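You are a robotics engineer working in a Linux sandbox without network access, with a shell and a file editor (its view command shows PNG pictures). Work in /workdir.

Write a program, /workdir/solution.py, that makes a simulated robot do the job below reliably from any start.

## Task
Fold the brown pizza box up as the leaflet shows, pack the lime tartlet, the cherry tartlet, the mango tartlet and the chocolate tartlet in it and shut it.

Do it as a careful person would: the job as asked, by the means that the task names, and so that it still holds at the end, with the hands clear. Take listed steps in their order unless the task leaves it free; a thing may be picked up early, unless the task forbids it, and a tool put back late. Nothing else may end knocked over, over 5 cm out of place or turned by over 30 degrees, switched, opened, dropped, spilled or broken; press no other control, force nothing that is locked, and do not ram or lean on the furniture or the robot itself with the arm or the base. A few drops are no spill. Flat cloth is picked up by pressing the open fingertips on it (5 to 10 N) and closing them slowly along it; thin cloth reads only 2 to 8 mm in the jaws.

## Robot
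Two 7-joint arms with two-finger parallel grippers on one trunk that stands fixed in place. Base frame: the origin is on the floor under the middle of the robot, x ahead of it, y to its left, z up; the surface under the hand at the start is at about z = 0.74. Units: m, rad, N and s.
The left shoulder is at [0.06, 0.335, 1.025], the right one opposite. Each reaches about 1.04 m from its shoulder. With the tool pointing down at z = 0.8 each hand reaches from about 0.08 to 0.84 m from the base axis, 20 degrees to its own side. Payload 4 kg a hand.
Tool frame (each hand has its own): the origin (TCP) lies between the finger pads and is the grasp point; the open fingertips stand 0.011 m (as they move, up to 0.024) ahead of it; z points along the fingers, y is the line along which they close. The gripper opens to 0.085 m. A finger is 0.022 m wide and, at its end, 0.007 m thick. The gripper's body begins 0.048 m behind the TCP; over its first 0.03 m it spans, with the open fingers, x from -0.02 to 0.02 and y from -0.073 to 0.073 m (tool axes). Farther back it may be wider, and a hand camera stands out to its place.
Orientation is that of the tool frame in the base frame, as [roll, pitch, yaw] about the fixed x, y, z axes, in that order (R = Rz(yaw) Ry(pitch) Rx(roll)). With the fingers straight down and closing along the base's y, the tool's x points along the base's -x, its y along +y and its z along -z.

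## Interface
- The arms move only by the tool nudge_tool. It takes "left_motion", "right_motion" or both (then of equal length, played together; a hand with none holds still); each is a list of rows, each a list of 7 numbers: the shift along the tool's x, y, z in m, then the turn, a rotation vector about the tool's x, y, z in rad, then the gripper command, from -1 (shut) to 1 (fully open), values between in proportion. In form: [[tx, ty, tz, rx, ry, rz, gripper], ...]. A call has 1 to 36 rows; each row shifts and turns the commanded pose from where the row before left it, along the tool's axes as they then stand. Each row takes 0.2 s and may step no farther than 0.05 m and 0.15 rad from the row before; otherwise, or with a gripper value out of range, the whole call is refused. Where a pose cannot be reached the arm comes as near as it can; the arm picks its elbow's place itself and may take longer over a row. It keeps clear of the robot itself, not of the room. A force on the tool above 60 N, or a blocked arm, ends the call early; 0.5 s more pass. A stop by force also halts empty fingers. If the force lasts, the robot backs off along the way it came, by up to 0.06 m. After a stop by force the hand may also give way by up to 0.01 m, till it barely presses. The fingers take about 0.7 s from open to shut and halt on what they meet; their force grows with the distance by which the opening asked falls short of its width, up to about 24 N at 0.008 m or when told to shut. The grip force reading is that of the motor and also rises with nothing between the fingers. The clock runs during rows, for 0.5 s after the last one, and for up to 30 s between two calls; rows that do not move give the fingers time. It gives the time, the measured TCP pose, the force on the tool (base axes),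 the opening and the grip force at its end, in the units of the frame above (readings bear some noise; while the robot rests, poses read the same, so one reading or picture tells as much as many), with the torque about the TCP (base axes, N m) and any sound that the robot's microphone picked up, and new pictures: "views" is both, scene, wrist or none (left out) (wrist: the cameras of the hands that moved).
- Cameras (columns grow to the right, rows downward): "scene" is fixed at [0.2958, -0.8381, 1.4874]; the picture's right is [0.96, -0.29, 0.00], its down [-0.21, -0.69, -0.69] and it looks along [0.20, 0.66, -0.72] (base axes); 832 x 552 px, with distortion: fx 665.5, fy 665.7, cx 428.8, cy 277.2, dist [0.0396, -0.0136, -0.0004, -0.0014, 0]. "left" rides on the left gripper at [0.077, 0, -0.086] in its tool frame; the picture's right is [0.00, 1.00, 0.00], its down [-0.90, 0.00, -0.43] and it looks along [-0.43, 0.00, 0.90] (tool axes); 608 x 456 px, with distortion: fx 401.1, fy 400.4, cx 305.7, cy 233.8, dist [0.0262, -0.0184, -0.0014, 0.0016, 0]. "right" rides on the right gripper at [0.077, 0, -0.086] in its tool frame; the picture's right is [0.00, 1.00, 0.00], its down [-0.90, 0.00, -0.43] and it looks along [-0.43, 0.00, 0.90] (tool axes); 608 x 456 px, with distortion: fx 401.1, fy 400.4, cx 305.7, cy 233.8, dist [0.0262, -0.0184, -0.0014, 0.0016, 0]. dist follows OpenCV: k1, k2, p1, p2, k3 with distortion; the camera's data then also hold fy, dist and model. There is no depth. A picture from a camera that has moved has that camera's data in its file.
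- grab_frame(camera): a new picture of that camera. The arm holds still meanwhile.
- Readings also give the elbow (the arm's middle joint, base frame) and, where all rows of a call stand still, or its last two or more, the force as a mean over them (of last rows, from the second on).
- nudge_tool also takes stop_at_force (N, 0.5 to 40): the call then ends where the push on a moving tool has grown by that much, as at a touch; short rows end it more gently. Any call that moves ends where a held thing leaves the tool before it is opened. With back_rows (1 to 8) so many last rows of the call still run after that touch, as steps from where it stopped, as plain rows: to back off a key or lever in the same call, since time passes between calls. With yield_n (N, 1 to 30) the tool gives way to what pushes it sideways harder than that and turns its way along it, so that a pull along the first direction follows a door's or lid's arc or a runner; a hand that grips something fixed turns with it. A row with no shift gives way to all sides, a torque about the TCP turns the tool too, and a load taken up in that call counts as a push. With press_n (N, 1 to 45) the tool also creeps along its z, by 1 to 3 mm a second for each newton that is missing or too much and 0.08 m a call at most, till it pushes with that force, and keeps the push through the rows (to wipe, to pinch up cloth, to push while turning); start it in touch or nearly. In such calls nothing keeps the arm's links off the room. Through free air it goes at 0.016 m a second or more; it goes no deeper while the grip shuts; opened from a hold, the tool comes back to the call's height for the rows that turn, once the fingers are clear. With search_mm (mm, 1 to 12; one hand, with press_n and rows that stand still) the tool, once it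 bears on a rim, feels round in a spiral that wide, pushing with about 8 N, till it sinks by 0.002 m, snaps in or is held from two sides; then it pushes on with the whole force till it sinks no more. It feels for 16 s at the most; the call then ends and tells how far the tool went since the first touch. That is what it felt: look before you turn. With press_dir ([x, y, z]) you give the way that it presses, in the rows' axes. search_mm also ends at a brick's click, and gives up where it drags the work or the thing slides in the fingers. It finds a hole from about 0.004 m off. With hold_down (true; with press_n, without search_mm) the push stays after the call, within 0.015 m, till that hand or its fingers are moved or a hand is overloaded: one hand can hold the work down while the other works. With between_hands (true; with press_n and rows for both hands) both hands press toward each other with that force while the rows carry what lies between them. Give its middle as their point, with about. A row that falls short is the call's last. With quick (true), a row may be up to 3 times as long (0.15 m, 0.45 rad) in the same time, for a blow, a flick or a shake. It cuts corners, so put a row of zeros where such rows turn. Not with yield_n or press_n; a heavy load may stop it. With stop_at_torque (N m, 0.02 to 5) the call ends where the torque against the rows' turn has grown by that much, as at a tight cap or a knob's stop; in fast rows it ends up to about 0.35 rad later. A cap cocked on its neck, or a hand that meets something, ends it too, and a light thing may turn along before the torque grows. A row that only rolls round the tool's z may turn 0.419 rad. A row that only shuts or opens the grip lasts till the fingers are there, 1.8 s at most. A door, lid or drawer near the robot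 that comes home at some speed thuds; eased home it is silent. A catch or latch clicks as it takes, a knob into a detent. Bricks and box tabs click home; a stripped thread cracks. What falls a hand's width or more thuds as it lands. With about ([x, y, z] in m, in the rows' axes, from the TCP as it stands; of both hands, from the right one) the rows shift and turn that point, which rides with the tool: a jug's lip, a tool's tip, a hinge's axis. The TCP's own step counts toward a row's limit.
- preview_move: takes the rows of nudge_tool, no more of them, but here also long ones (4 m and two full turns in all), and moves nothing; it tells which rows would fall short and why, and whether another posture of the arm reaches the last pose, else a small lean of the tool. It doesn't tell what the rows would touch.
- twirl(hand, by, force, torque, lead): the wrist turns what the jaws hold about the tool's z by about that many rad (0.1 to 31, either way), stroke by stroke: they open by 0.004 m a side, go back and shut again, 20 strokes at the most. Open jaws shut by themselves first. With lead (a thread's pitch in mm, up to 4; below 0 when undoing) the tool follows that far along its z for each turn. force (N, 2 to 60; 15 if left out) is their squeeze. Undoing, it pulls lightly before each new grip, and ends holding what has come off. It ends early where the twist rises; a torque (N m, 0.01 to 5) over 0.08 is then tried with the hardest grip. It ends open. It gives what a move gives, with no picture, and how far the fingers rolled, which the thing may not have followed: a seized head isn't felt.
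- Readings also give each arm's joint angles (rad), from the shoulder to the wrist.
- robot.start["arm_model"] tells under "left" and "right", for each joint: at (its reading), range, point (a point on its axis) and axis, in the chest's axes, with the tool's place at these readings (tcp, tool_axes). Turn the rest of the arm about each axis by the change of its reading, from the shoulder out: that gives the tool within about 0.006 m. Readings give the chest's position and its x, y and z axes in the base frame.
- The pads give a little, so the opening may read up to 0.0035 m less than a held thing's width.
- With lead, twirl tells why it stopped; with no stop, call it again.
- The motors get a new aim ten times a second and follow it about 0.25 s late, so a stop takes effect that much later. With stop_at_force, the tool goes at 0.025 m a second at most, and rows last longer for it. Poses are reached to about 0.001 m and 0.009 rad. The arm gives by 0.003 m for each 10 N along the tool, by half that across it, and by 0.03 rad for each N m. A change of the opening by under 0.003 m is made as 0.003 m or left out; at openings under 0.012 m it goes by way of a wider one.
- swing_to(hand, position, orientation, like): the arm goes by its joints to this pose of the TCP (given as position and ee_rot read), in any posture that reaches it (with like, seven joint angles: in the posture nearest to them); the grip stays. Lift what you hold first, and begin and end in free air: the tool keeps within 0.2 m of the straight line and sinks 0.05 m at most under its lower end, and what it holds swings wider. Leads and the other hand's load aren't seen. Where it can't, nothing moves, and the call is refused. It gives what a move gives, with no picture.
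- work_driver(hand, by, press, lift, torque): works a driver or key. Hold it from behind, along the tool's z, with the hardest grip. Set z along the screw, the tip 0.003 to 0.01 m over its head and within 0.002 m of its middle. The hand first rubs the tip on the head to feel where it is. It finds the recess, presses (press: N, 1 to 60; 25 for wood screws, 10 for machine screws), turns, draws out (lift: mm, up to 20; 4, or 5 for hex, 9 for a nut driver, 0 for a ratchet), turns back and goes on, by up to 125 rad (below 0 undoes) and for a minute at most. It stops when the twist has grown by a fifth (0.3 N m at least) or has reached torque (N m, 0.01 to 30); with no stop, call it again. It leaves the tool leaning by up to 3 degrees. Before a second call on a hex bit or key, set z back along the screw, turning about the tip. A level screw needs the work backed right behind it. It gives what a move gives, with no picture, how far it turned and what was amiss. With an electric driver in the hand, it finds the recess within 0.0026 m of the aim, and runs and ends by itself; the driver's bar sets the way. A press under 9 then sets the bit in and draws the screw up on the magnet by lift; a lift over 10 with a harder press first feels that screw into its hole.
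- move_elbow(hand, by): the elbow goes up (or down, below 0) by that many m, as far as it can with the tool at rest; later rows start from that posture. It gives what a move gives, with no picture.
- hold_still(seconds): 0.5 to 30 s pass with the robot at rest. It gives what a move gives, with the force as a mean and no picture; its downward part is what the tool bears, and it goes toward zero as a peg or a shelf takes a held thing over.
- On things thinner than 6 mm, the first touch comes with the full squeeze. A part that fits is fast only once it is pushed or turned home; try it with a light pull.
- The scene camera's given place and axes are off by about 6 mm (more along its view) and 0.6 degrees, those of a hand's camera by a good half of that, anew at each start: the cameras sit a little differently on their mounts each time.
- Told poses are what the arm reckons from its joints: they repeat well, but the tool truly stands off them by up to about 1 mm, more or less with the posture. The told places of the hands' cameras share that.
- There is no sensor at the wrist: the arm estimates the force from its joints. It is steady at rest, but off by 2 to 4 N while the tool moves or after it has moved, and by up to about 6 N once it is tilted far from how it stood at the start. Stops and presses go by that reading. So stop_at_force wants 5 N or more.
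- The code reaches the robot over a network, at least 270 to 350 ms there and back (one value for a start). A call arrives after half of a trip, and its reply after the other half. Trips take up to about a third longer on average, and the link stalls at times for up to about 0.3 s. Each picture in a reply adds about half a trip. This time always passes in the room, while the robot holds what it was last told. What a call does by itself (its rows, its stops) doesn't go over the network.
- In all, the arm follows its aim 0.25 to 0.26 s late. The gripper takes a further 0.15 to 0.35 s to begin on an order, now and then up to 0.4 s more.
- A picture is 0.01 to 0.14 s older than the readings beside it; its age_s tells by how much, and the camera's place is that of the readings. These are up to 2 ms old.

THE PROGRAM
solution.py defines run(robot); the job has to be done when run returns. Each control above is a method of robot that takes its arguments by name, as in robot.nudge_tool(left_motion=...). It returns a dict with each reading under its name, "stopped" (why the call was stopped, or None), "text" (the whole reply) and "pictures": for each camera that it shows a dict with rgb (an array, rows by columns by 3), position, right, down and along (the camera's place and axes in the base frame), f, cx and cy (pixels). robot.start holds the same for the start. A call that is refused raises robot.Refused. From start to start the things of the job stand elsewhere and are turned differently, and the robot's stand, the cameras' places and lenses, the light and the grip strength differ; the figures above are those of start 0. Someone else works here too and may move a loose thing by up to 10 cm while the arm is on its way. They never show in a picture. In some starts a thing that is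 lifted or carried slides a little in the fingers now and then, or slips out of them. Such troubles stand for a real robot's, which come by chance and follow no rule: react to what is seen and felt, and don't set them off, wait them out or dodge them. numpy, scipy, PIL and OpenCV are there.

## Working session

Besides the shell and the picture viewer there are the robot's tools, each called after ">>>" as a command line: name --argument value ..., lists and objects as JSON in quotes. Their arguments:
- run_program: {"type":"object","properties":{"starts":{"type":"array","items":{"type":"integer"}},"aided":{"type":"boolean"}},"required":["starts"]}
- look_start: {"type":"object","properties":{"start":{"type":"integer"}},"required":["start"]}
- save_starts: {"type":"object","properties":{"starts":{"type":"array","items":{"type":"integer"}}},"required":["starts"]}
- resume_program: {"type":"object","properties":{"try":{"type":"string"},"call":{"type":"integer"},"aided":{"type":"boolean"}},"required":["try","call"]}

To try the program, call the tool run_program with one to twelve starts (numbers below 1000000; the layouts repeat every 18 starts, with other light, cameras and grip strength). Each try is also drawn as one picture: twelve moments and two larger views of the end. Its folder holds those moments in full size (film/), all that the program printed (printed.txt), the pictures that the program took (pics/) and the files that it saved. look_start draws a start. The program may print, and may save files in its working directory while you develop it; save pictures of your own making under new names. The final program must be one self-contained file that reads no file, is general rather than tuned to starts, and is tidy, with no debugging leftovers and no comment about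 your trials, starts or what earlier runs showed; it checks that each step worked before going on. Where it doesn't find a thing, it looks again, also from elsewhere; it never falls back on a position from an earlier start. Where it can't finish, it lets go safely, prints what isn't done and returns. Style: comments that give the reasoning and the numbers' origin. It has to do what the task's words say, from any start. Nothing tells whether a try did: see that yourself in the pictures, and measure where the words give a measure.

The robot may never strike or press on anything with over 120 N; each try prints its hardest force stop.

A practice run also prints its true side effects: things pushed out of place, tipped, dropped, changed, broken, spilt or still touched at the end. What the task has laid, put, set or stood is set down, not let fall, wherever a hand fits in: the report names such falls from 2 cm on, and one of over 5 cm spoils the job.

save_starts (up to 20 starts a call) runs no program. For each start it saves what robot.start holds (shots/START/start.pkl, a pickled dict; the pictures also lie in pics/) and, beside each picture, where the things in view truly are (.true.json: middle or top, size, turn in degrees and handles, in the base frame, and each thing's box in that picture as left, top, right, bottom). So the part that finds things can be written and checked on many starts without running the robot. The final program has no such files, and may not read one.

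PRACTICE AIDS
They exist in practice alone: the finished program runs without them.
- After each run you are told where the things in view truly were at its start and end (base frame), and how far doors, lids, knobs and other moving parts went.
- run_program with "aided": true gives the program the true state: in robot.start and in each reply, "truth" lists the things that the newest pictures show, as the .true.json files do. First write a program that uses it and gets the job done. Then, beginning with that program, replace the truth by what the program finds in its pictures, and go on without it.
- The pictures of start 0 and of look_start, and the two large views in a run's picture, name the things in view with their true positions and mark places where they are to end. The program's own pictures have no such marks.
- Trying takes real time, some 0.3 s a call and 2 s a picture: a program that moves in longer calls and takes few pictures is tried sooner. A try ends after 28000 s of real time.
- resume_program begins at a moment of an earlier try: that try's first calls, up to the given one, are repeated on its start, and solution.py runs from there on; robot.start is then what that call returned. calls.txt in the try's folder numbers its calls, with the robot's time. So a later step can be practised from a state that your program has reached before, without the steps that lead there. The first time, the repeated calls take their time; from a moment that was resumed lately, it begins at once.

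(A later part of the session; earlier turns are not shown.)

>>> run_program --starts '[31,32,33,34,35,45,46,48]'

```text
start 31: the program ran to its end; ended at 766 s after 213 calls; force stops 0; side effects: none; picture: runs/075_start31/film.png
truly, at the start (base frame, m): brown pizza box middle [0.594, 0.038, 0.741], turned 21.0 degrees; lime tartlet middle [0.524, 0.456, 0.755], turned 36.0 degrees; brown pizza box inside top [0.593, 0.039, 0.743], turned 21.0 degrees; cherry tartlet middle [0.521, -0.352, 0.755], turned 170.0 degrees; mango tartlet middle [0.764, 0.333, 0.755], turned -83.0 degrees; chocolate tartlet middle [0.637, -0.342, 0.755], turned -146.0 degrees; brown pizza box lid middle [0.51, 0.253, 0.741], turned to 0.0 degrees (shut 90.0, open 0.0); brown pizza box left lid wing middle [0.412, 0.218, 0.741], turned to 0.0 degrees (shut 90.0, open 0.0); brown pizza box left front ear middle [0.532, -0.116, 0.741], turned to 0.0 degrees (shut 90.0, open 0.0); brown pizza box lid flap middle [0.471, 0.354, 0.741], turned to 0.0 degrees (shut 90.0, open 0.0); brown pizza box back wall middle [0.551, 0.148, 0.741], turned to -0.0 degrees (shut 90.0, open 0.0); brown pizza box right lid wing middle [0.606, 0.293, 0.741], turned to 0.0 degrees (shut 90.0, open 0.0); brown pizza box left back ear middle [0.446, 0.106, 0.741], turned to 0.0 degrees (shut 90.0, open 0.0); brown pizza box inner wall middle [0.654, -0.119, 0.741], turned to 0.0 degrees (shut 90.0, open 0.0); brown pizza box wall top middle [0.646, -0.096, 0.741], turned to 0.0 degrees (shut 90.0, open 0.0); brown pizza box front wall middle [0.637, -0.073, 0.741], turned to -0.0 degrees (shut 90.0, open 0.0)
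truly, at the end (base frame, m): brown pizza box inside top [0.545, -0.071, 0.743], turned 0.0 degrees; brown pizza box wall top middle [0.545, -0.166, 0.785], turned to 80.9 degrees (shut 90.0, open 0.0); brown pizza box front wall middle [0.545, -0.169, 0.763], turned to 89.4 degrees (shut 90.0, open 0.0); brown pizza box inner wall middle [0.545, -0.162, 0.764], turned to 98.0 degrees (shut 90.0, open 0.0); brown pizza box lid flap middle [0.545, -0.159, 0.765], turned to 89.4 degrees (shut 90.0, open 0.0); brown pizza box lid middle [0.545, -0.067, 0.783], turned to 90.9 degrees (shut 90.0, open 0.0); brown pizza box left lid wing middle [0.459, -0.07, 0.767], turned to 93.0 degrees (shut 90.0, open 0.0); brown pizza box right lid wing middle [0.631, -0.07, 0.767], turned to 94.0 degrees (shut 90.0, open 0.0); brown pizza box left side middle [0.453, -0.073, 0.763], turned to 89.1 degrees (shut 90.0, open 0.0); brown pizza box right side middle [0.637, -0.072, 0.763], turned to 89.1 degrees (shut 90.0, open 0.0); brown pizza box back wall middle [0.545, 0.024, 0.763], turned to 89.9 degrees (shut 90.0, open 0.0); brown pizza box left back ear middle [0.477, 0.021, 0.763], turned to 89.5 degrees (shut 90.0, open 0.0); box leaflet middle [0.874, 0.047, 0.873], turned -83.0 degrees
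truly, parts that move: brown pizza box lid turns from 90 (shut) to 0 (open) degrees: 0 at the start, -0.5 to 90.9 on the way, 90.9 at the end; brown pizza box left lid wing turns from 90 (shut) to 0 (open) degrees: 0 at the start, 0 to 155.9 on the way, 93 at the end; brown pizza box left front ear turns from 90 (shut) to 0 (open) degrees: 0 at the start, -26 to 145.8 on the way, 89.5 at the end; brown pizza box lid flap turns from 90 (shut) to 0 (open) degrees: 0 at the start, 0 to 113.2 on the way, 89.4 at the end; brown pizza box back wall turns from 90 (shut) to 0 (open) degrees: -0 at the start, -0.2 to 90.6 on the way, 89.9 at the end; brown pizza box right lid wing turns from 90 (shut) to 0 (open) degrees: 0 at the start, 0 to 157.8 on the way, 94 at the end; brown pizza box left back ear turns from 90 (shut) to 0 (open) degrees: 0 at the start, -25.9 to 144 on the way, 89.5 at the end; brown pizza box inner wall turns from 90 (shut) to 0 (open) degrees: 0 at the start, 0 to 113 on the way, 98 at the end
[173]   trouble: a move ended early (stopped in row 8 (left hand): the held thing left the tool; the commanded pose is now the measured one)
[201] packed lime[35.9 41.3] cherry[ 33.6 -34.3] chocolate[-38.1 -34.6] mango[-36.9  41.2]
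[213] finished

start 32: the program ran to its end; ended at 408 s after 119 calls; force stops 0; side effects: pie box is still touched; pie box front is still touched; picture: runs/075_start32/film.png
truly, at the start (base frame, m): brown pizza box middle [0.636, -0.062, 0.741], turned 31.0 degrees; lime tartlet middle [0.49, 0.384, 0.755], turned -75.0 degrees; brown pizza box inside top [0.635, -0.06, 0.743], turned 31.0 degrees; cherry tartlet middle [0.669, -0.346, 0.755], turned 83.0 degrees; mango tartlet middle [0.739, 0.329, 0.755], turned 162.0 degrees; chocolate tartlet middle [0.815, -0.337, 0.755], turned 76.0 degrees; brown pizza box left side middle [0.538, -0.119, 0.741], turned to 0.0 degrees (shut 90.0, open 0.0); brown pizza box left front ear middle [0.599, -0.223, 0.741], turned to 0.0 degrees (shut 90.0, open 0.0); brown pizza box right lid wing middle [0.606, 0.193, 0.741], turned to 0.0 degrees (shut 90.0, open 0.0); brown pizza box lid flap middle [0.463, 0.231, 0.741], turned to 0.0 degrees (shut 90.0, open 0.0); brown pizza box lid middle [0.518, 0.137, 0.741], turned to 0.0 degrees (shut 90.0, open 0.0); brown pizza box left back ear middle [0.478, -0.018, 0.741], turned to 0.0 degrees (shut 90.0, open 0.0); brown pizza box front wall middle [0.696, -0.164, 0.741], turned to -0.0 degrees (shut 90.0, open 0.0); brown pizza box wall top middle [0.708, -0.185, 0.741], turned to 0.0 degrees (shut 90.0, open 0.0); brown pizza box inner wall middle [0.721, -0.206, 0.741], turned to 0.0 degrees (shut 90.0, open 0.0); brown pizza box right back ear middle [0.673, 0.097, 0.741], turned to 0.0 degrees (shut 90.0, open 0.0)
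truly, at the end (base frame, m): brown pizza box middle [0.526, -0.052, 0.741], turned -2.0 degrees; lime tartlet middle [0.49, 0.384, 0.755], turned -75.0 degrees; brown pizza box inside top [0.526, -0.05, 0.743], turned -2.0 degrees; cherry tartlet middle [0.669, -0.346, 0.755], turned 83.0 degrees; mango tartlet middle [0.739, 0.329, 0.755], turned 162.0 degrees; chocolate tartlet middle [0.815, -0.337, 0.755], turned 76.0 degrees; brown pizza box front wall middle [0.521, -0.169, 0.747], turned to 14.0 degrees (shut 90.0, open 0.0); brown pizza box back wall middle [0.531, 0.067, 0.741], turned to 0.3 degrees (shut 90.0, open 0.0); brown pizza box wall top middle [0.52, -0.193, 0.754], turned to 20.6 degrees (shut 90.0, open 0.0); brown pizza box inner wall middle [0.52, -0.2, 0.777], turned to 43.6 degrees (shut 90.0, open 0.0); brown pizza box left front ear middle [0.456, -0.144, 0.765], turned to 85.2 degrees (shut 90.0, open 0.0); brown pizza box left back ear middle [0.461, 0.047, 0.764], turned to 84.7 degrees (shut 90.0, open 0.0); brown pizza box right front ear middle [0.59, -0.155, 0.766], turned to 73.6 degrees (shut 90.0, open 0.0); brown pizza box right back ear middle [0.6, 0.042, 0.766], turned to 82.4 degrees (shut 90.0, open 0.0); brown pizza box left side middle [0.433, -0.048, 0.763], turned to 86.3 degrees (shut 90.0, open 0.0); brown pizza box right side middle [0.62, -0.056, 0.763], turned to 83.0 degrees (shut 90.0, open 0.0)
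truly, parts that move: brown pizza box left side turns from 90 (shut) to 0 (open) degrees: 0 at the start, 0 to 146 on the way, 86.3 at the end; brown pizza box left front ear turns from 90 (shut) to 0 (open) degrees: 0 at the start, -27.9 to 147 on the way, 85.2 at the end; brown pizza box right lid wing turns from 90 (shut) to 0 (open) degrees: 0 at the start, 0 to 0.1 on the way, 0.1 at the end; brown pizza box lid flap turns from 90 (shut) to 0 (open) degrees: 0 at the start, 0 to 0 on the way, 0 at the end; brown pizza box lid turns from 90 (shut) to 0 (open) degrees: 0 at the start, -0.2 to 0.1 on the way, -0.1 at the end; brown pizza box left back ear turns from 90 (shut) to 0 (open) degrees: 0 at the start, -27.9 to 146.5 on the way, 84.7 at the end; brown pizza box front wall turns from 90 (shut) to 0 (open) degrees: -0 at the start, -0.1 to 92.2 on the way, 14 at the end; brown pizza box wall top turns from 90 (shut) to 0 (open) degrees: 0 at the start, 0 to 45.5 on the way, 20.6 at the end
[48]   trouble: an ear still stands out
[83]   trouble: the front wall has slipped from under the finger
[95]   trouble: the front wall has slipped from under the finger
[107]   trouble: the front wall has slipped from under the finger
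[119]   trouble: the front wall has slipped from under the finger
[119] FAILED 6 lock the front wall

start 33: the program ran to its end; ended at 811 s after 218 calls; force stops 0; side effects: none; picture: runs/075_start33/film.png
truly, at the start (base frame, m): brown pizza box middle [0.645, -0.053, 0.741], turned -8.0 degrees; lime tartlet middle [0.539, 0.329, 0.755], turned -127.0 degrees; brown pizza box inside top [0.646, -0.052, 0.743], turned -8.0 degrees; cherry tartlet middle [0.613, -0.382, 0.755], turned -115.0 degrees; mango tartlet middle [0.727, 0.367, 0.755], turned 175.0 degrees; chocolate tartlet middle [0.733, -0.299, 0.755], turned 100.0 degrees; brown pizza box left front ear middle [0.517, -0.157, 0.741], turned to -0.0 degrees (shut 90.0, open 0.0); brown pizza box inner wall middle [0.622, -0.219, 0.741], turned to 0.0 degrees (shut 90.0, open 0.0); brown pizza box left lid wing middle [0.575, 0.193, 0.741], turned to 0.0 degrees (shut 90.0, open 0.0); brown pizza box wall top middle [0.626, -0.195, 0.741], turned to 0.0 degrees (shut 90.0, open 0.0); brown pizza box front wall middle [0.629, -0.17, 0.741], turned to -0.0 degrees (shut 90.0, open 0.0); brown pizza box left back ear middle [0.55, 0.079, 0.741], turned to 0.0 degrees (shut 90.0, open 0.0); brown pizza box left side middle [0.533, -0.038, 0.741], turned to 0.0 degrees (shut 90.0, open 0.0); brown pizza box lid middle [0.677, 0.176, 0.741], turned to 0.0 degrees (shut 90.0, open 0.0); brown pizza box lid flap middle [0.692, 0.283, 0.741], turned to 0.0 degrees (shut 90.0, open 0.0); brown pizza box back wall middle [0.662, 0.064, 0.741], turned to -0.0 degrees (shut 90.0, open 0.0)
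truly, at the end (base frame, m): brown pizza box middle [0.629, -0.076, 0.741], turned 0.0 degrees; brown pizza box inside top [0.629, -0.074, 0.743], turned 0.0 degrees; brown pizza box wall top middle [0.628, -0.169, 0.785], turned to 83.2 degrees (shut 90.0, open 0.0); brown pizza box front wall middle [0.628, -0.173, 0.763], turned to 89.3 degrees (shut 90.0, open 0.0); brown pizza box inner wall middle [0.628, -0.165, 0.764], turned to 95.8 degrees (shut 90.0, open 0.0); brown pizza box lid flap middle [0.628, -0.162, 0.765], turned to 89.3 degrees (shut 90.0, open 0.0); brown pizza box lid middle [0.629, -0.071, 0.783], turned to 90.9 degrees (shut 90.0, open 0.0); brown pizza box left lid wing middle [0.543, -0.073, 0.767], turned to 95.8 degrees (shut 90.0, open 0.0); brown pizza box right lid wing middle [0.716, -0.074, 0.766], turned to 89.8 degrees (shut 90.0, open 0.0); brown pizza box left side middle [0.537, -0.075, 0.763], turned to 89.1 degrees (shut 90.0, open 0.0); brown pizza box right side middle [0.72, -0.076, 0.763], turned to 89.1 degrees (shut 90.0, open 0.0); brown pizza box back wall middle [0.629, 0.021, 0.763], turned to 90.0 degrees (shut 90.0, open 0.0); brown pizza box left back ear middle [0.562, 0.018, 0.763], turned to 89.5 degrees (shut 90.0, open 0.0); box leaflet middle [0.934, -0.097, 0.873], turned -83.0 degrees
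truly, parts that move: brown pizza box left front ear turns from 90 (shut) to 0 (open) degrees: -0 at the start, -27.9 to 142.8 on the way, 89.5 at the end; brown pizza box inner wall turns from 90 (shut) to 0 (open) degrees: 0 at the start, 0 to 117 on the way, 95.8 at the end; brown pizza box left lid wing turns from 90 (shut) to 0 (open) degrees: 0 at the start, 0 to 160.4 on the way, 95.8 at the end; brown pizza box wall top turns from 90 (shut) to 0 (open) degrees: 0 at the start, 0 to 83.9 on the way, 83.2 at the end; brown pizza box front wall turns from 90 (shut) to 0 (open) degrees: -0 at the start, -0.1 to 91.9 on the way, 89.3 at the end; brown pizza box left back ear turns from 90 (shut) to 0 (open) degrees: 0 at the start, -27.9 to 145 on the way, 89.5 at the end; brown pizza box left side turns from 90 (shut) to 0 (open) degrees: 0 at the start, 0 to 146.3 on the way, 89.1 at the end; brown pizza box lid turns from 90 (shut) to 0 (open) degrees: 0 at the start, -0.8 to 90.9 on the way, 90.9 at the end
[206] packed lime[35.2 39.1] cherry[ 35.7 -34.9] mango[-36.8  39. ] chocolate[-36.5 -34.3]
[218] finished

start 34: the program ran to its end; ended at 804 s after 224 calls; force stops 0; side effects: none; picture: runs/075_start34/film.png
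truly, at the start (base frame, m): brown pizza box middle [0.542, -0.037, 0.741], turned -16.0 degrees; lime tartlet middle [0.396, 0.157, 0.755], turned -148.0 degrees; brown pizza box inside top [0.543, -0.035, 0.743], turned -16.0 degrees; cherry tartlet middle [0.442, -0.383, 0.755], turned 96.0 degrees; mango tartlet middle [0.639, 0.377, 0.755], turned -12.0 degrees; chocolate tartlet middle [0.523, -0.318, 0.755], turned -8.0 degrees; brown pizza box inner wall middle [0.496, -0.198, 0.741], turned to 0.0 degrees (shut 90.0, open 0.0); brown pizza box wall top middle [0.503, -0.175, 0.741], turned to 0.0 degrees (shut 90.0, open 0.0); brown pizza box front wall middle [0.51, -0.151, 0.741], turned to -0.0 degrees (shut 90.0, open 0.0); brown pizza box right front ear middle [0.618, -0.184, 0.741], turned to 0.0 degrees (shut 90.0, open 0.0); brown pizza box left front ear middle [0.401, -0.121, 0.741], turned to 0.0 degrees (shut 90.0, open 0.0); brown pizza box right side middle [0.651, -0.068, 0.741], turned to 0.0 degrees (shut 90.0, open 0.0); brown pizza box left side middle [0.434, -0.006, 0.741], turned to 0.0 degrees (shut 90.0, open 0.0); brown pizza box left back ear middle [0.466, 0.107, 0.741], turned to 0.0 degrees (shut 90.0, open 0.0); brown pizza box left lid wing middle [0.507, 0.217, 0.741], turned to 0.0 degrees (shut 90.0, open 0.0); brown pizza box back wall middle [0.575, 0.077, 0.741], turned to -0.0 degrees (shut 90.0, open 0.0)
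truly, at the end (base frame, m): brown pizza box inside top [0.54, -0.07, 0.743], turned -1.0 degrees; brown pizza box wall top middle [0.538, -0.166, 0.785], turned to 85.6 degrees (shut 90.0, open 0.0); brown pizza box front wall middle [0.538, -0.169, 0.763], turned to 89.3 degrees (shut 90.0, open 0.0); brown pizza box lid flap middle [0.539, -0.158, 0.765], turned to 89.4 degrees (shut 90.0, open 0.0); brown pizza box inner wall middle [0.539, -0.162, 0.764], turned to 93.5 degrees (shut 90.0, open 0.0); brown pizza box lid middle [0.54, -0.067, 0.783], turned to 90.8 degrees (shut 90.0, open 0.0); brown pizza box left lid wing middle [0.454, -0.069, 0.767], turned to 94.8 degrees (shut 90.0, open 0.0); brown pizza box right lid wing middle [0.625, -0.071, 0.767], turned to 93.9 degrees (shut 90.0, open 0.0); brown pizza box left side middle [0.448, -0.071, 0.763], turned to 89.1 degrees (shut 90.0, open 0.0); brown pizza box right side middle [0.631, -0.073, 0.763], turned to 89.1 degrees (shut 90.0, open 0.0); brown pizza box back wall middle [0.541, 0.025, 0.763], turned to 90.0 degrees (shut 90.0, open 0.0); box leaflet middle [0.871, -0.027, 0.873], turned -81.0 degrees
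truly, parts that move: brown pizza box inner wall turns from 90 (shut) to 0 (open) degrees: 0 at the start, 0 to 111.5 on the way, 93.5 at the end; brown pizza box wall top turns from 90 (shut) to 0 (open) degrees: 0 at the start, 0 to 86.5 on the way, 85.6 at the end; brown pizza box front wall turns from 90 (shut) to 0 (open) degrees: -0 at the start, -0.1 to 91.4 on the way, 89.3 at the end; brown pizza box right front ear turns from 90 (shut) to 0 (open) degrees: 0 at the start, -27.9 to 143.3 on the way, 89.5 at the end; brown pizza box left front ear turns from 90 (shut) to 0 (open) degrees: 0 at the start, -28.6 to 144.2 on the way, 89.5 at the end; brown pizza box right side turns from 90 (shut) to 0 (open) degrees: 0 at the start, 0 to 146.6 on the way, 89.1 at the end; brown pizza box left side turns from 90 (shut) to 0 (open) degrees: 0 at the start, 0 to 146.7 on the way, 89.1 at the end; brown pizza box left back ear turns from 90 (shut) to 0 (open) degrees: 0 at the start, -28.6 to 145 on the way, 89.5 at the end
[7]   trouble: the lime tartlet was not where it had been
[212] packed lime[36.4 38.7] mango[-37.6  38.2] chocolate[-37.9 -35.7] cherry[ 35.1 -36.1]
[224] finished

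start 35: the program ran to its end; ended at 756 s after 205 calls; force stops 0; side effects: none; picture: runs/075_start35/film.png
truly, at the start (base frame, m): brown pizza box middle [0.561, 0.004, 0.741], turned -19.0 degrees; lime tartlet middle [0.497, 0.279, 0.755], turned -158.0 degrees; brown pizza box inside top [0.562, 0.006, 0.743], turned -19.0 degrees; cherry tartlet middle [0.49, -0.468, 0.755], turned 135.0 degrees; mango tartlet middle [0.482, 0.414, 0.755], turned 42.0 degrees; chocolate tartlet middle [0.575, -0.367, 0.755], turned -87.0 degrees; brown pizza box left back ear middle [0.492, 0.151, 0.741], turned to 0.0 degrees (shut 90.0, open 0.0); brown pizza box left lid wing middle [0.538, 0.259, 0.741], turned to 0.0 degrees (shut 90.0, open 0.0); brown pizza box back wall middle [0.599, 0.116, 0.741], turned to -0.0 degrees (shut 90.0, open 0.0); brown pizza box inner wall middle [0.507, -0.155, 0.741], turned to 0.0 degrees (shut 90.0, open 0.0); brown pizza box lid middle [0.635, 0.223, 0.741], turned to 0.0 degrees (shut 90.0, open 0.0); brown pizza box wall top middle [0.515, -0.132, 0.741], turned to 0.0 degrees (shut 90.0, open 0.0); brown pizza box left side middle [0.454, 0.04, 0.741], turned to 0.0 degrees (shut 90.0, open 0.0); brown pizza box front wall middle [0.523, -0.108, 0.741], turned to -0.0 degrees (shut 90.0, open 0.0); brown pizza box right front ear middle [0.629, -0.146, 0.741], turned to 0.0 degrees (shut 90.0, open 0.0); brown pizza box left front ear middle [0.415, -0.074, 0.741], turned to 0.0 degrees (shut 90.0, open 0.0)
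truly, at the end (base frame, m): brown pizza box inside top [0.579, -0.071, 0.743], turned 0.0 degrees; brown pizza box wall top middle [0.579, -0.166, 0.785], turned to 84.7 degrees (shut 90.0, open 0.0); brown pizza box front wall middle [0.579, -0.169, 0.763], turned to 89.3 degrees (shut 90.0, open 0.0); brown pizza box lid flap middle [0.579, -0.159, 0.765], turned to 89.3 degrees (shut 90.0, open 0.0); brown pizza box inner wall middle [0.579, -0.162, 0.764], turned to 94.3 degrees (shut 90.0, open 0.0); brown pizza box lid middle [0.579, -0.067, 0.783], turned to 90.9 degrees (shut 90.0, open 0.0); brown pizza box left lid wing middle [0.493, -0.07, 0.767], turned to 93.6 degrees (shut 90.0, open 0.0); brown pizza box right lid wing middle [0.666, -0.07, 0.767], turned to 89.8 degrees (shut 90.0, open 0.0); brown pizza box left side middle [0.487, -0.072, 0.763], turned to 89.1 degrees (shut 90.0, open 0.0); brown pizza box right side middle [0.671, -0.073, 0.763], turned to 89.1 degrees (shut 90.0, open 0.0); brown pizza box back wall middle [0.58, 0.024, 0.763], turned to 89.8 degrees (shut 90.0, open 0.0); box leaflet middle [0.918, -0.161, 0.873], turned -91.0 degrees
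truly, parts that move: brown pizza box left back ear turns from 90 (shut) to 0 (open) degrees: 0 at the start, -27.9 to 144.4 on the way, 89.5 at the end; brown pizza box left lid wing turns from 90 (shut) to 0 (open) degrees: 0 at the start, 0 to 156.8 on the way, 93.6 at the end; brown pizza box back wall turns from 90 (shut) to 0 (open) degrees: -0 at the start, -0.2 to 90.6 on the way, 89.8 at the end; brown pizza box inner wall turns from 90 (shut) to 0 (open) degrees: 0 at the start, 0 to 111.3 on the way, 94.3 at the end; brown pizza box lid turns from 90 (shut) to 0 (open) degrees: 0 at the start, -0.4 to 90.9 on the way, 90.9 at the end; brown pizza box wall top turns from 90 (shut) to 0 (open) degrees: 0 at the start, 0 to 85.7 on the way, 84.7 at the end; brown pizza box left side turns from 90 (shut) to 0 (open) degrees: 0 at the start, 0 to 146.3 on the way, 89.1 at the end; brown pizza box front wall turns from 90 (shut) to 0 (open) degrees: -0 at the start, -0 to 91.8 on the way, 89.3 at the end
[193] packed mango[-35.9  38.8] lime[36.3 38.8] cherry[ 35.9 -35.4] chocolate[-35.8 -35.1]
[205] finished

start 45: the program ran to its end; ended at 741 s after 200 calls; force stops 0; side effects: none; picture: runs/075_start45/film.png
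truly, at the start (base frame, m): brown pizza box middle [0.576, 0.066, 0.741], turned 13.0 degrees; lime tartlet middle [0.535, 0.48, 0.755], turned -8.0 degrees; brown pizza box inside top [0.576, 0.067, 0.743], turned 13.0 degrees; cherry tartlet middle [0.663, -0.296, 0.755], turned 88.0 degrees; mango tartlet middle [0.738, 0.47, 0.755], turned 67.0 degrees; chocolate tartlet middle [0.745, -0.199, 0.755], turned 108.0 degrees; brown pizza box left front ear middle [0.493, -0.077, 0.741], turned to 0.0 degrees (shut 90.0, open 0.0); brown pizza box inner wall middle [0.613, -0.098, 0.741], turned to 0.0 degrees (shut 90.0, open 0.0); brown pizza box wall top middle [0.608, -0.074, 0.741], turned to 0.0 degrees (shut 90.0, open 0.0); brown pizza box front wall middle [0.602, -0.05, 0.741], turned to -0.0 degrees (shut 90.0, open 0.0); brown pizza box lid middle [0.524, 0.291, 0.741], turned to 0.0 degrees (shut 90.0, open 0.0); brown pizza box left lid wing middle [0.423, 0.271, 0.741], turned to 0.0 degrees (shut 90.0, open 0.0); brown pizza box back wall middle [0.55, 0.181, 0.741], turned to -0.0 degrees (shut 90.0, open 0.0); brown pizza box left back ear middle [0.44, 0.155, 0.741], turned to 0.0 degrees (shut 90.0, open 0.0); brown pizza box left side middle [0.466, 0.04, 0.741], turned to 0.0 degrees (shut 90.0, open 0.0); brown pizza box lid flap middle [0.5, 0.397, 0.741], turned to 0.0 degrees (shut 90.0, open 0.0)
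truly, at the end (base frame, m): brown pizza box inside top [0.579, -0.073, 0.743], turned 0.0 degrees; brown pizza box wall top middle [0.579, -0.168, 0.785], turned to 83.5 degrees (shut 90.0, open 0.0); brown pizza box front wall middle [0.579, -0.171, 0.763], turned to 89.3 degrees (shut 90.0, open 0.0); brown pizza box inner wall middle [0.579, -0.164, 0.764], turned to 95.5 degrees (shut 90.0, open 0.0); brown pizza box lid flap middle [0.579, -0.16, 0.765], turned to 88.9 degrees (shut 90.0, open 0.0); brown pizza box lid middle [0.579, -0.069, 0.783], turned to 91.2 degrees (shut 90.0, open 0.0); brown pizza box left lid wing middle [0.493, -0.072, 0.767], turned to 94.2 degrees (shut 90.0, open 0.0); brown pizza box right lid wing middle [0.666, -0.072, 0.766], turned to 90.0 degrees (shut 90.0, open 0.0); brown pizza box left side middle [0.487, -0.075, 0.763], turned to 89.1 degrees (shut 90.0, open 0.0); brown pizza box right side middle [0.671, -0.074, 0.763], turned to 89.1 degrees (shut 90.0, open 0.0); brown pizza box back wall middle [0.579, 0.022, 0.763], turned to 89.6 degrees (shut 90.0, open 0.0); box leaflet middle [0.921, 0.061, 0.873], turned -92.0 degrees
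truly, parts that move: brown pizza box left front ear turns from 90 (shut) to 0 (open) degrees: 0 at the start, -27.9 to 144.6 on the way, 89.5 at the end; brown pizza box inner wall turns from 90 (shut) to 0 (open) degrees: 0 at the start, 0 to 112.6 on the way, 95.5 at the end; brown pizza box wall top turns from 90 (shut) to 0 (open) degrees: 0 at the start, 0 to 84.3 on the way, 83.5 at the end; brown pizza box front wall turns from 90 (shut) to 0 (open) degrees: -0 at the start, -0.1 to 91.5 on the way, 89.3 at the end; brown pizza box lid turns from 90 (shut) to 0 (open) degrees: 0 at the start, -0.4 to 91.2 on the way, 91.2 at the end; brown pizza box left lid wing turns from 90 (shut) to 0 (open) degrees: 0 at the start, 0 to 157.9 on the way, 94.2 at the end; brown pizza box back wall turns from 90 (shut) to 0 (open) degrees: -0 at the start, -0.2 to 90.6 on the way, 89.6 at the end; brown pizza box left back ear turns from 90 (shut) to 0 (open) degrees: 0 at the start, -27.9 to 144.7 on the way, 89.5 at the end
[188] packed lime[32.9 40.9] mango[-40.5  40.9] cherry[ 34.9 -32.8] chocolate[-37.  -34.2]
[200] finished

start 46: the program ran to its end; ended at 584 s after 166 calls; force stops 1, the hardest at 61 N; side effects: none; picture: runs/075_start46/film.png
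truly, at the start (base frame, m): brown pizza box middle [0.609, -0.036, 0.741], turned 21.0 degrees; lime tartlet middle [0.637, 0.361, 0.755], turned 104.0 degrees; brown pizza box inside top [0.608, -0.035, 0.743], turned 21.0 degrees; cherry tartlet middle [0.55, -0.292, 0.755], turned -65.0 degrees; mango tartlet middle [0.816, 0.283, 0.755], turned -19.0 degrees; chocolate tartlet middle [0.654, -0.352, 0.755], turned 143.0 degrees; brown pizza box lid middle [0.526, 0.18, 0.741], turned to 0.0 degrees (shut 90.0, open 0.0); brown pizza box lid flap middle [0.488, 0.281, 0.741], turned to 0.0 degrees (shut 90.0, open 0.0); brown pizza box left front ear middle [0.546, -0.189, 0.741], turned to 0.0 degrees (shut 90.0, open 0.0); brown pizza box left lid wing middle [0.428, 0.145, 0.741], turned to 0.0 degrees (shut 90.0, open 0.0); brown pizza box right lid wing middle [0.622, 0.219, 0.741], turned to 0.0 degrees (shut 90.0, open 0.0); brown pizza box inner wall middle [0.669, -0.193, 0.741], turned to 0.0 degrees (shut 90.0, open 0.0); brown pizza box wall top middle [0.66, -0.17, 0.741], turned to 0.0 degrees (shut 90.0, open 0.0); brown pizza box front wall middle [0.651, -0.147, 0.741], turned to -0.0 degrees (shut 90.0, open 0.0); brown pizza box back wall middle [0.567, 0.074, 0.741], turned to -0.0 degrees (shut 90.0, open 0.0); brown pizza box left back ear middle [0.461, 0.033, 0.741], turned to 0.0 degrees (shut 90.0, open 0.0)
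truly, at the end (base frame, m): brown pizza box middle [0.549, -0.061, 0.742], turned -8.0 degrees; lime tartlet middle [0.637, 0.361, 0.755], turned 104.0 degrees; brown pizza box inside top [0.549, -0.059, 0.743], turned -8.0 degrees; mango tartlet middle [0.816, 0.283, 0.755], turned -19.0 degrees; chocolate tartlet middle [0.654, -0.352, 0.755], turned 143.0 degrees; brown pizza box inner wall middle [0.538, -0.141, 0.803], turned to 33.0 degrees (shut 90.0, open 0.0); brown pizza box wall top middle [0.535, -0.159, 0.788], turned to 24.6 degrees (shut 90.0, open 0.0); brown pizza box front wall middle [0.536, -0.158, 0.763], turned to 85.6 degrees (shut 90.0, open 0.0); brown pizza box lid flap middle [0.594, 0.265, 0.757], turned to 66.5 degrees (shut 90.0, open 0.0); brown pizza box left lid wing middle [0.496, 0.183, 0.758], turned to 94.3 degrees (shut 90.0, open 0.0); brown pizza box right lid wing middle [0.667, 0.159, 0.758], turned to 90.3 degrees (shut 90.0, open 0.0); brown pizza box lid middle [0.581, 0.168, 0.741], turned to 0.0 degrees (shut 90.0, open 0.0); brown pizza box right front ear middle [0.639, -0.187, 0.766], turned to 44.3 degrees (shut 90.0, open 0.0); brown pizza box left front ear middle [0.428, -0.16, 0.765], turned to 38.9 degrees (shut 90.0, open 0.0); brown pizza box left side middle [0.438, -0.046, 0.748], turned to 18.6 degrees (shut 90.0, open 0.0); brown pizza box right side middle [0.66, -0.076, 0.748], turned to 16.1 degrees (shut 90.0, open 0.0)
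truly, parts that move: brown pizza box lid turns from 90 (shut) to 0 (open) degrees: 0 at the start, -0.4 to 0.2 on the way, 0 at the end; brown pizza box lid flap turns from 90 (shut) to 0 (open) degrees: 0 at the start, 0 to 113.5 on the way, 66.5 at the end; brown pizza box left front ear turns from 90 (shut) to 0 (open) degrees: 0 at the start, -27.9 to 159.9 on the way, 38.9 at the end; brown pizza box left lid wing turns from 90 (shut) to 0 (open) degrees: 0 at the start, 0 to 158.2 on the way, 94.3 at the end; brown pizza box right lid wing turns from 90 (shut) to 0 (open) degrees: 0 at the start, 0 to 159 on the way, 90.3 at the end; brown pizza box inner wall turns from 90 (shut) to 0 (open) degrees: 0 at the start, 0 to 59.8 on the way, 33 at the end; brown pizza box wall top turns from 90 (shut) to 0 (open) degrees: 0 at the start, 0 to 52 on the way, 24.6 at the end; brown pizza box front wall turns from 90 (shut) to 0 (open) degrees: -0 at the start, -0.1 to 142.5 on the way, 85.6 at the end
[87]   trouble: a move ended early (stopped in row 6 (right hand): the force on the tool passed its limit at 61 N (the readings are from after the stop); the commanded pose is now the measured one)
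[97]   trouble: the front wall has slipped from under the finger
[154]   trouble: the box does not look as it should
[158]   trouble: the box does not look as it should
[162]   trouble: the box does not look as it should
[166]   trouble: the box does not look as it should
[166] FAILED 10 slide the box back from the table's edge

start 48: the program ran to its end; ended at 800 s after 231 calls; force stops 0; side effects: none; picture: runs/075_start48/film.png
truly, at the start (base frame, m): brown pizza box middle [0.578, -0.032, 0.741], turned -14.0 degrees; lime tartlet middle [0.674, 0.386, 0.755], turned -102.0 degrees; brown pizza box inside top [0.578, -0.03, 0.743], turned -14.0 degrees; cherry tartlet middle [0.436, -0.38, 0.755], turned -177.0 degrees; mango tartlet middle [0.439, 0.305, 0.755], turned 88.0 degrees; chocolate tartlet middle [0.607, -0.449, 0.755], turned -84.0 degrees; brown pizza box left back ear middle [0.496, 0.109, 0.741], turned to 0.0 degrees (shut 90.0, open 0.0); brown pizza box left lid wing middle [0.533, 0.22, 0.741], turned to 0.0 degrees (shut 90.0, open 0.0); brown pizza box inner wall middle [0.538, -0.195, 0.741], turned to 0.0 degrees (shut 90.0, open 0.0); brown pizza box wall top middle [0.544, -0.171, 0.741], turned to 0.0 degrees (shut 90.0, open 0.0); brown pizza box left side middle [0.468, -0.005, 0.741], turned to 0.0 degrees (shut 90.0, open 0.0); brown pizza box front wall middle [0.55, -0.147, 0.741], turned to -0.0 degrees (shut 90.0, open 0.0); brown pizza box left front ear middle [0.439, -0.122, 0.741], turned to -0.0 degrees (shut 90.0, open 0.0); brown pizza box back wall middle [0.606, 0.083, 0.741], turned to -0.0 degrees (shut 90.0, open 0.0); brown pizza box lid middle [0.633, 0.193, 0.741], turned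 to 0.0 degrees (shut 90.0, open 0.0); brown pizza box right front ear middle [0.659, -0.176, 0.741], turned to -0.0 degrees (shut 90.0, open 0.0)
truly, at the end (base frame, m): brown pizza box middle [0.532, -0.074, 0.741], turned 1.0 degrees; brown pizza box inside top [0.532, -0.072, 0.743], turned 1.0 degrees; brown pizza box wall top middle [0.533, -0.168, 0.784], turned to 91.1 degrees (shut 90.0, open 0.0); brown pizza box front wall middle [0.533, -0.171, 0.763], turned to 89.3 degrees (shut 90.0, open 0.0); brown pizza box lid flap middle [0.533, -0.159, 0.765], turned to 85.9 degrees (shut 90.0, open 0.0); brown pizza box inner wall middle [0.533, -0.164, 0.763], turned to 88.0 degrees (shut 90.0, open 0.0); brown pizza box lid middle [0.532, -0.067, 0.783], turned to 93.6 degrees (shut 90.0, open 0.0); brown pizza box left lid wing middle [0.446, -0.071, 0.767], turned to 94.6 degrees (shut 90.0, open 0.0); brown pizza box right lid wing middle [0.617, -0.069, 0.767], turned to 94.2 degrees (shut 90.0, open 0.0); brown pizza box left side middle [0.44, -0.075, 0.763], turned to 89.2 degrees (shut 90.0, open 0.0); brown pizza box right side middle [0.624, -0.073, 0.763], turned to 89.2 degrees (shut 90.0, open 0.0); box leaflet middle [0.823, -0.228, 0.873], turned -93.0 degrees; brown pizza box back wall middle [0.531, 0.024, 0.763], turned to 87.1 degrees (shut 90.0, open 0.0)
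truly, parts that move: brown pizza box left back ear turns from 90 (shut) to 0 (open) degrees: 0 at the start, -27.9 to 142.6 on the way, 89.3 at the end; brown pizza box left lid wing turns from 90 (shut) to 0 (open) degrees: 0 at the start, 0 to 158.9 on the way, 94.6 at the end; brown pizza box inner wall turns from 90 (shut) to 0 (open) degrees: 0 at the start, 0 to 105.4 on the way, 88 at the end; brown pizza box wall top turns from 90 (shut) to 0 (open) degrees: 0 at the start, 0 to 97.7 on the way, 91.1 at the end; brown pizza box left side turns from 90 (shut) to 0 (open) degrees: 0 at the start, 0 to 146.5 on the way, 89.2 at the end; brown pizza box front wall turns from 90 (shut) to 0 (open) degrees: -0 at the start, -0.1 to 91 on the way, 89.3 at the end; brown pizza box left front ear turns from 90 (shut) to 0 (open) degrees: -0 at the start, -27.9 to 145.2 on the way, 89.5 at the end; brown pizza box back wall turns from 90 (shut) to 0 (open) degrees: -0 at the start, -0.2 to 90.6 on the way, 87.1 at the end
[99]   trouble: the finger slipped off the edge
[205]   trouble: a move ended early (stopped in row 5 (right hand): the held thing left the tool; the commanded pose is now the measured one)
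[219] packed mango[-36.3  42. ] lime[34.  41.4] cherry[ 35.5 -32.7] chocolate[-37.5 -32.8]
[231] finished
```

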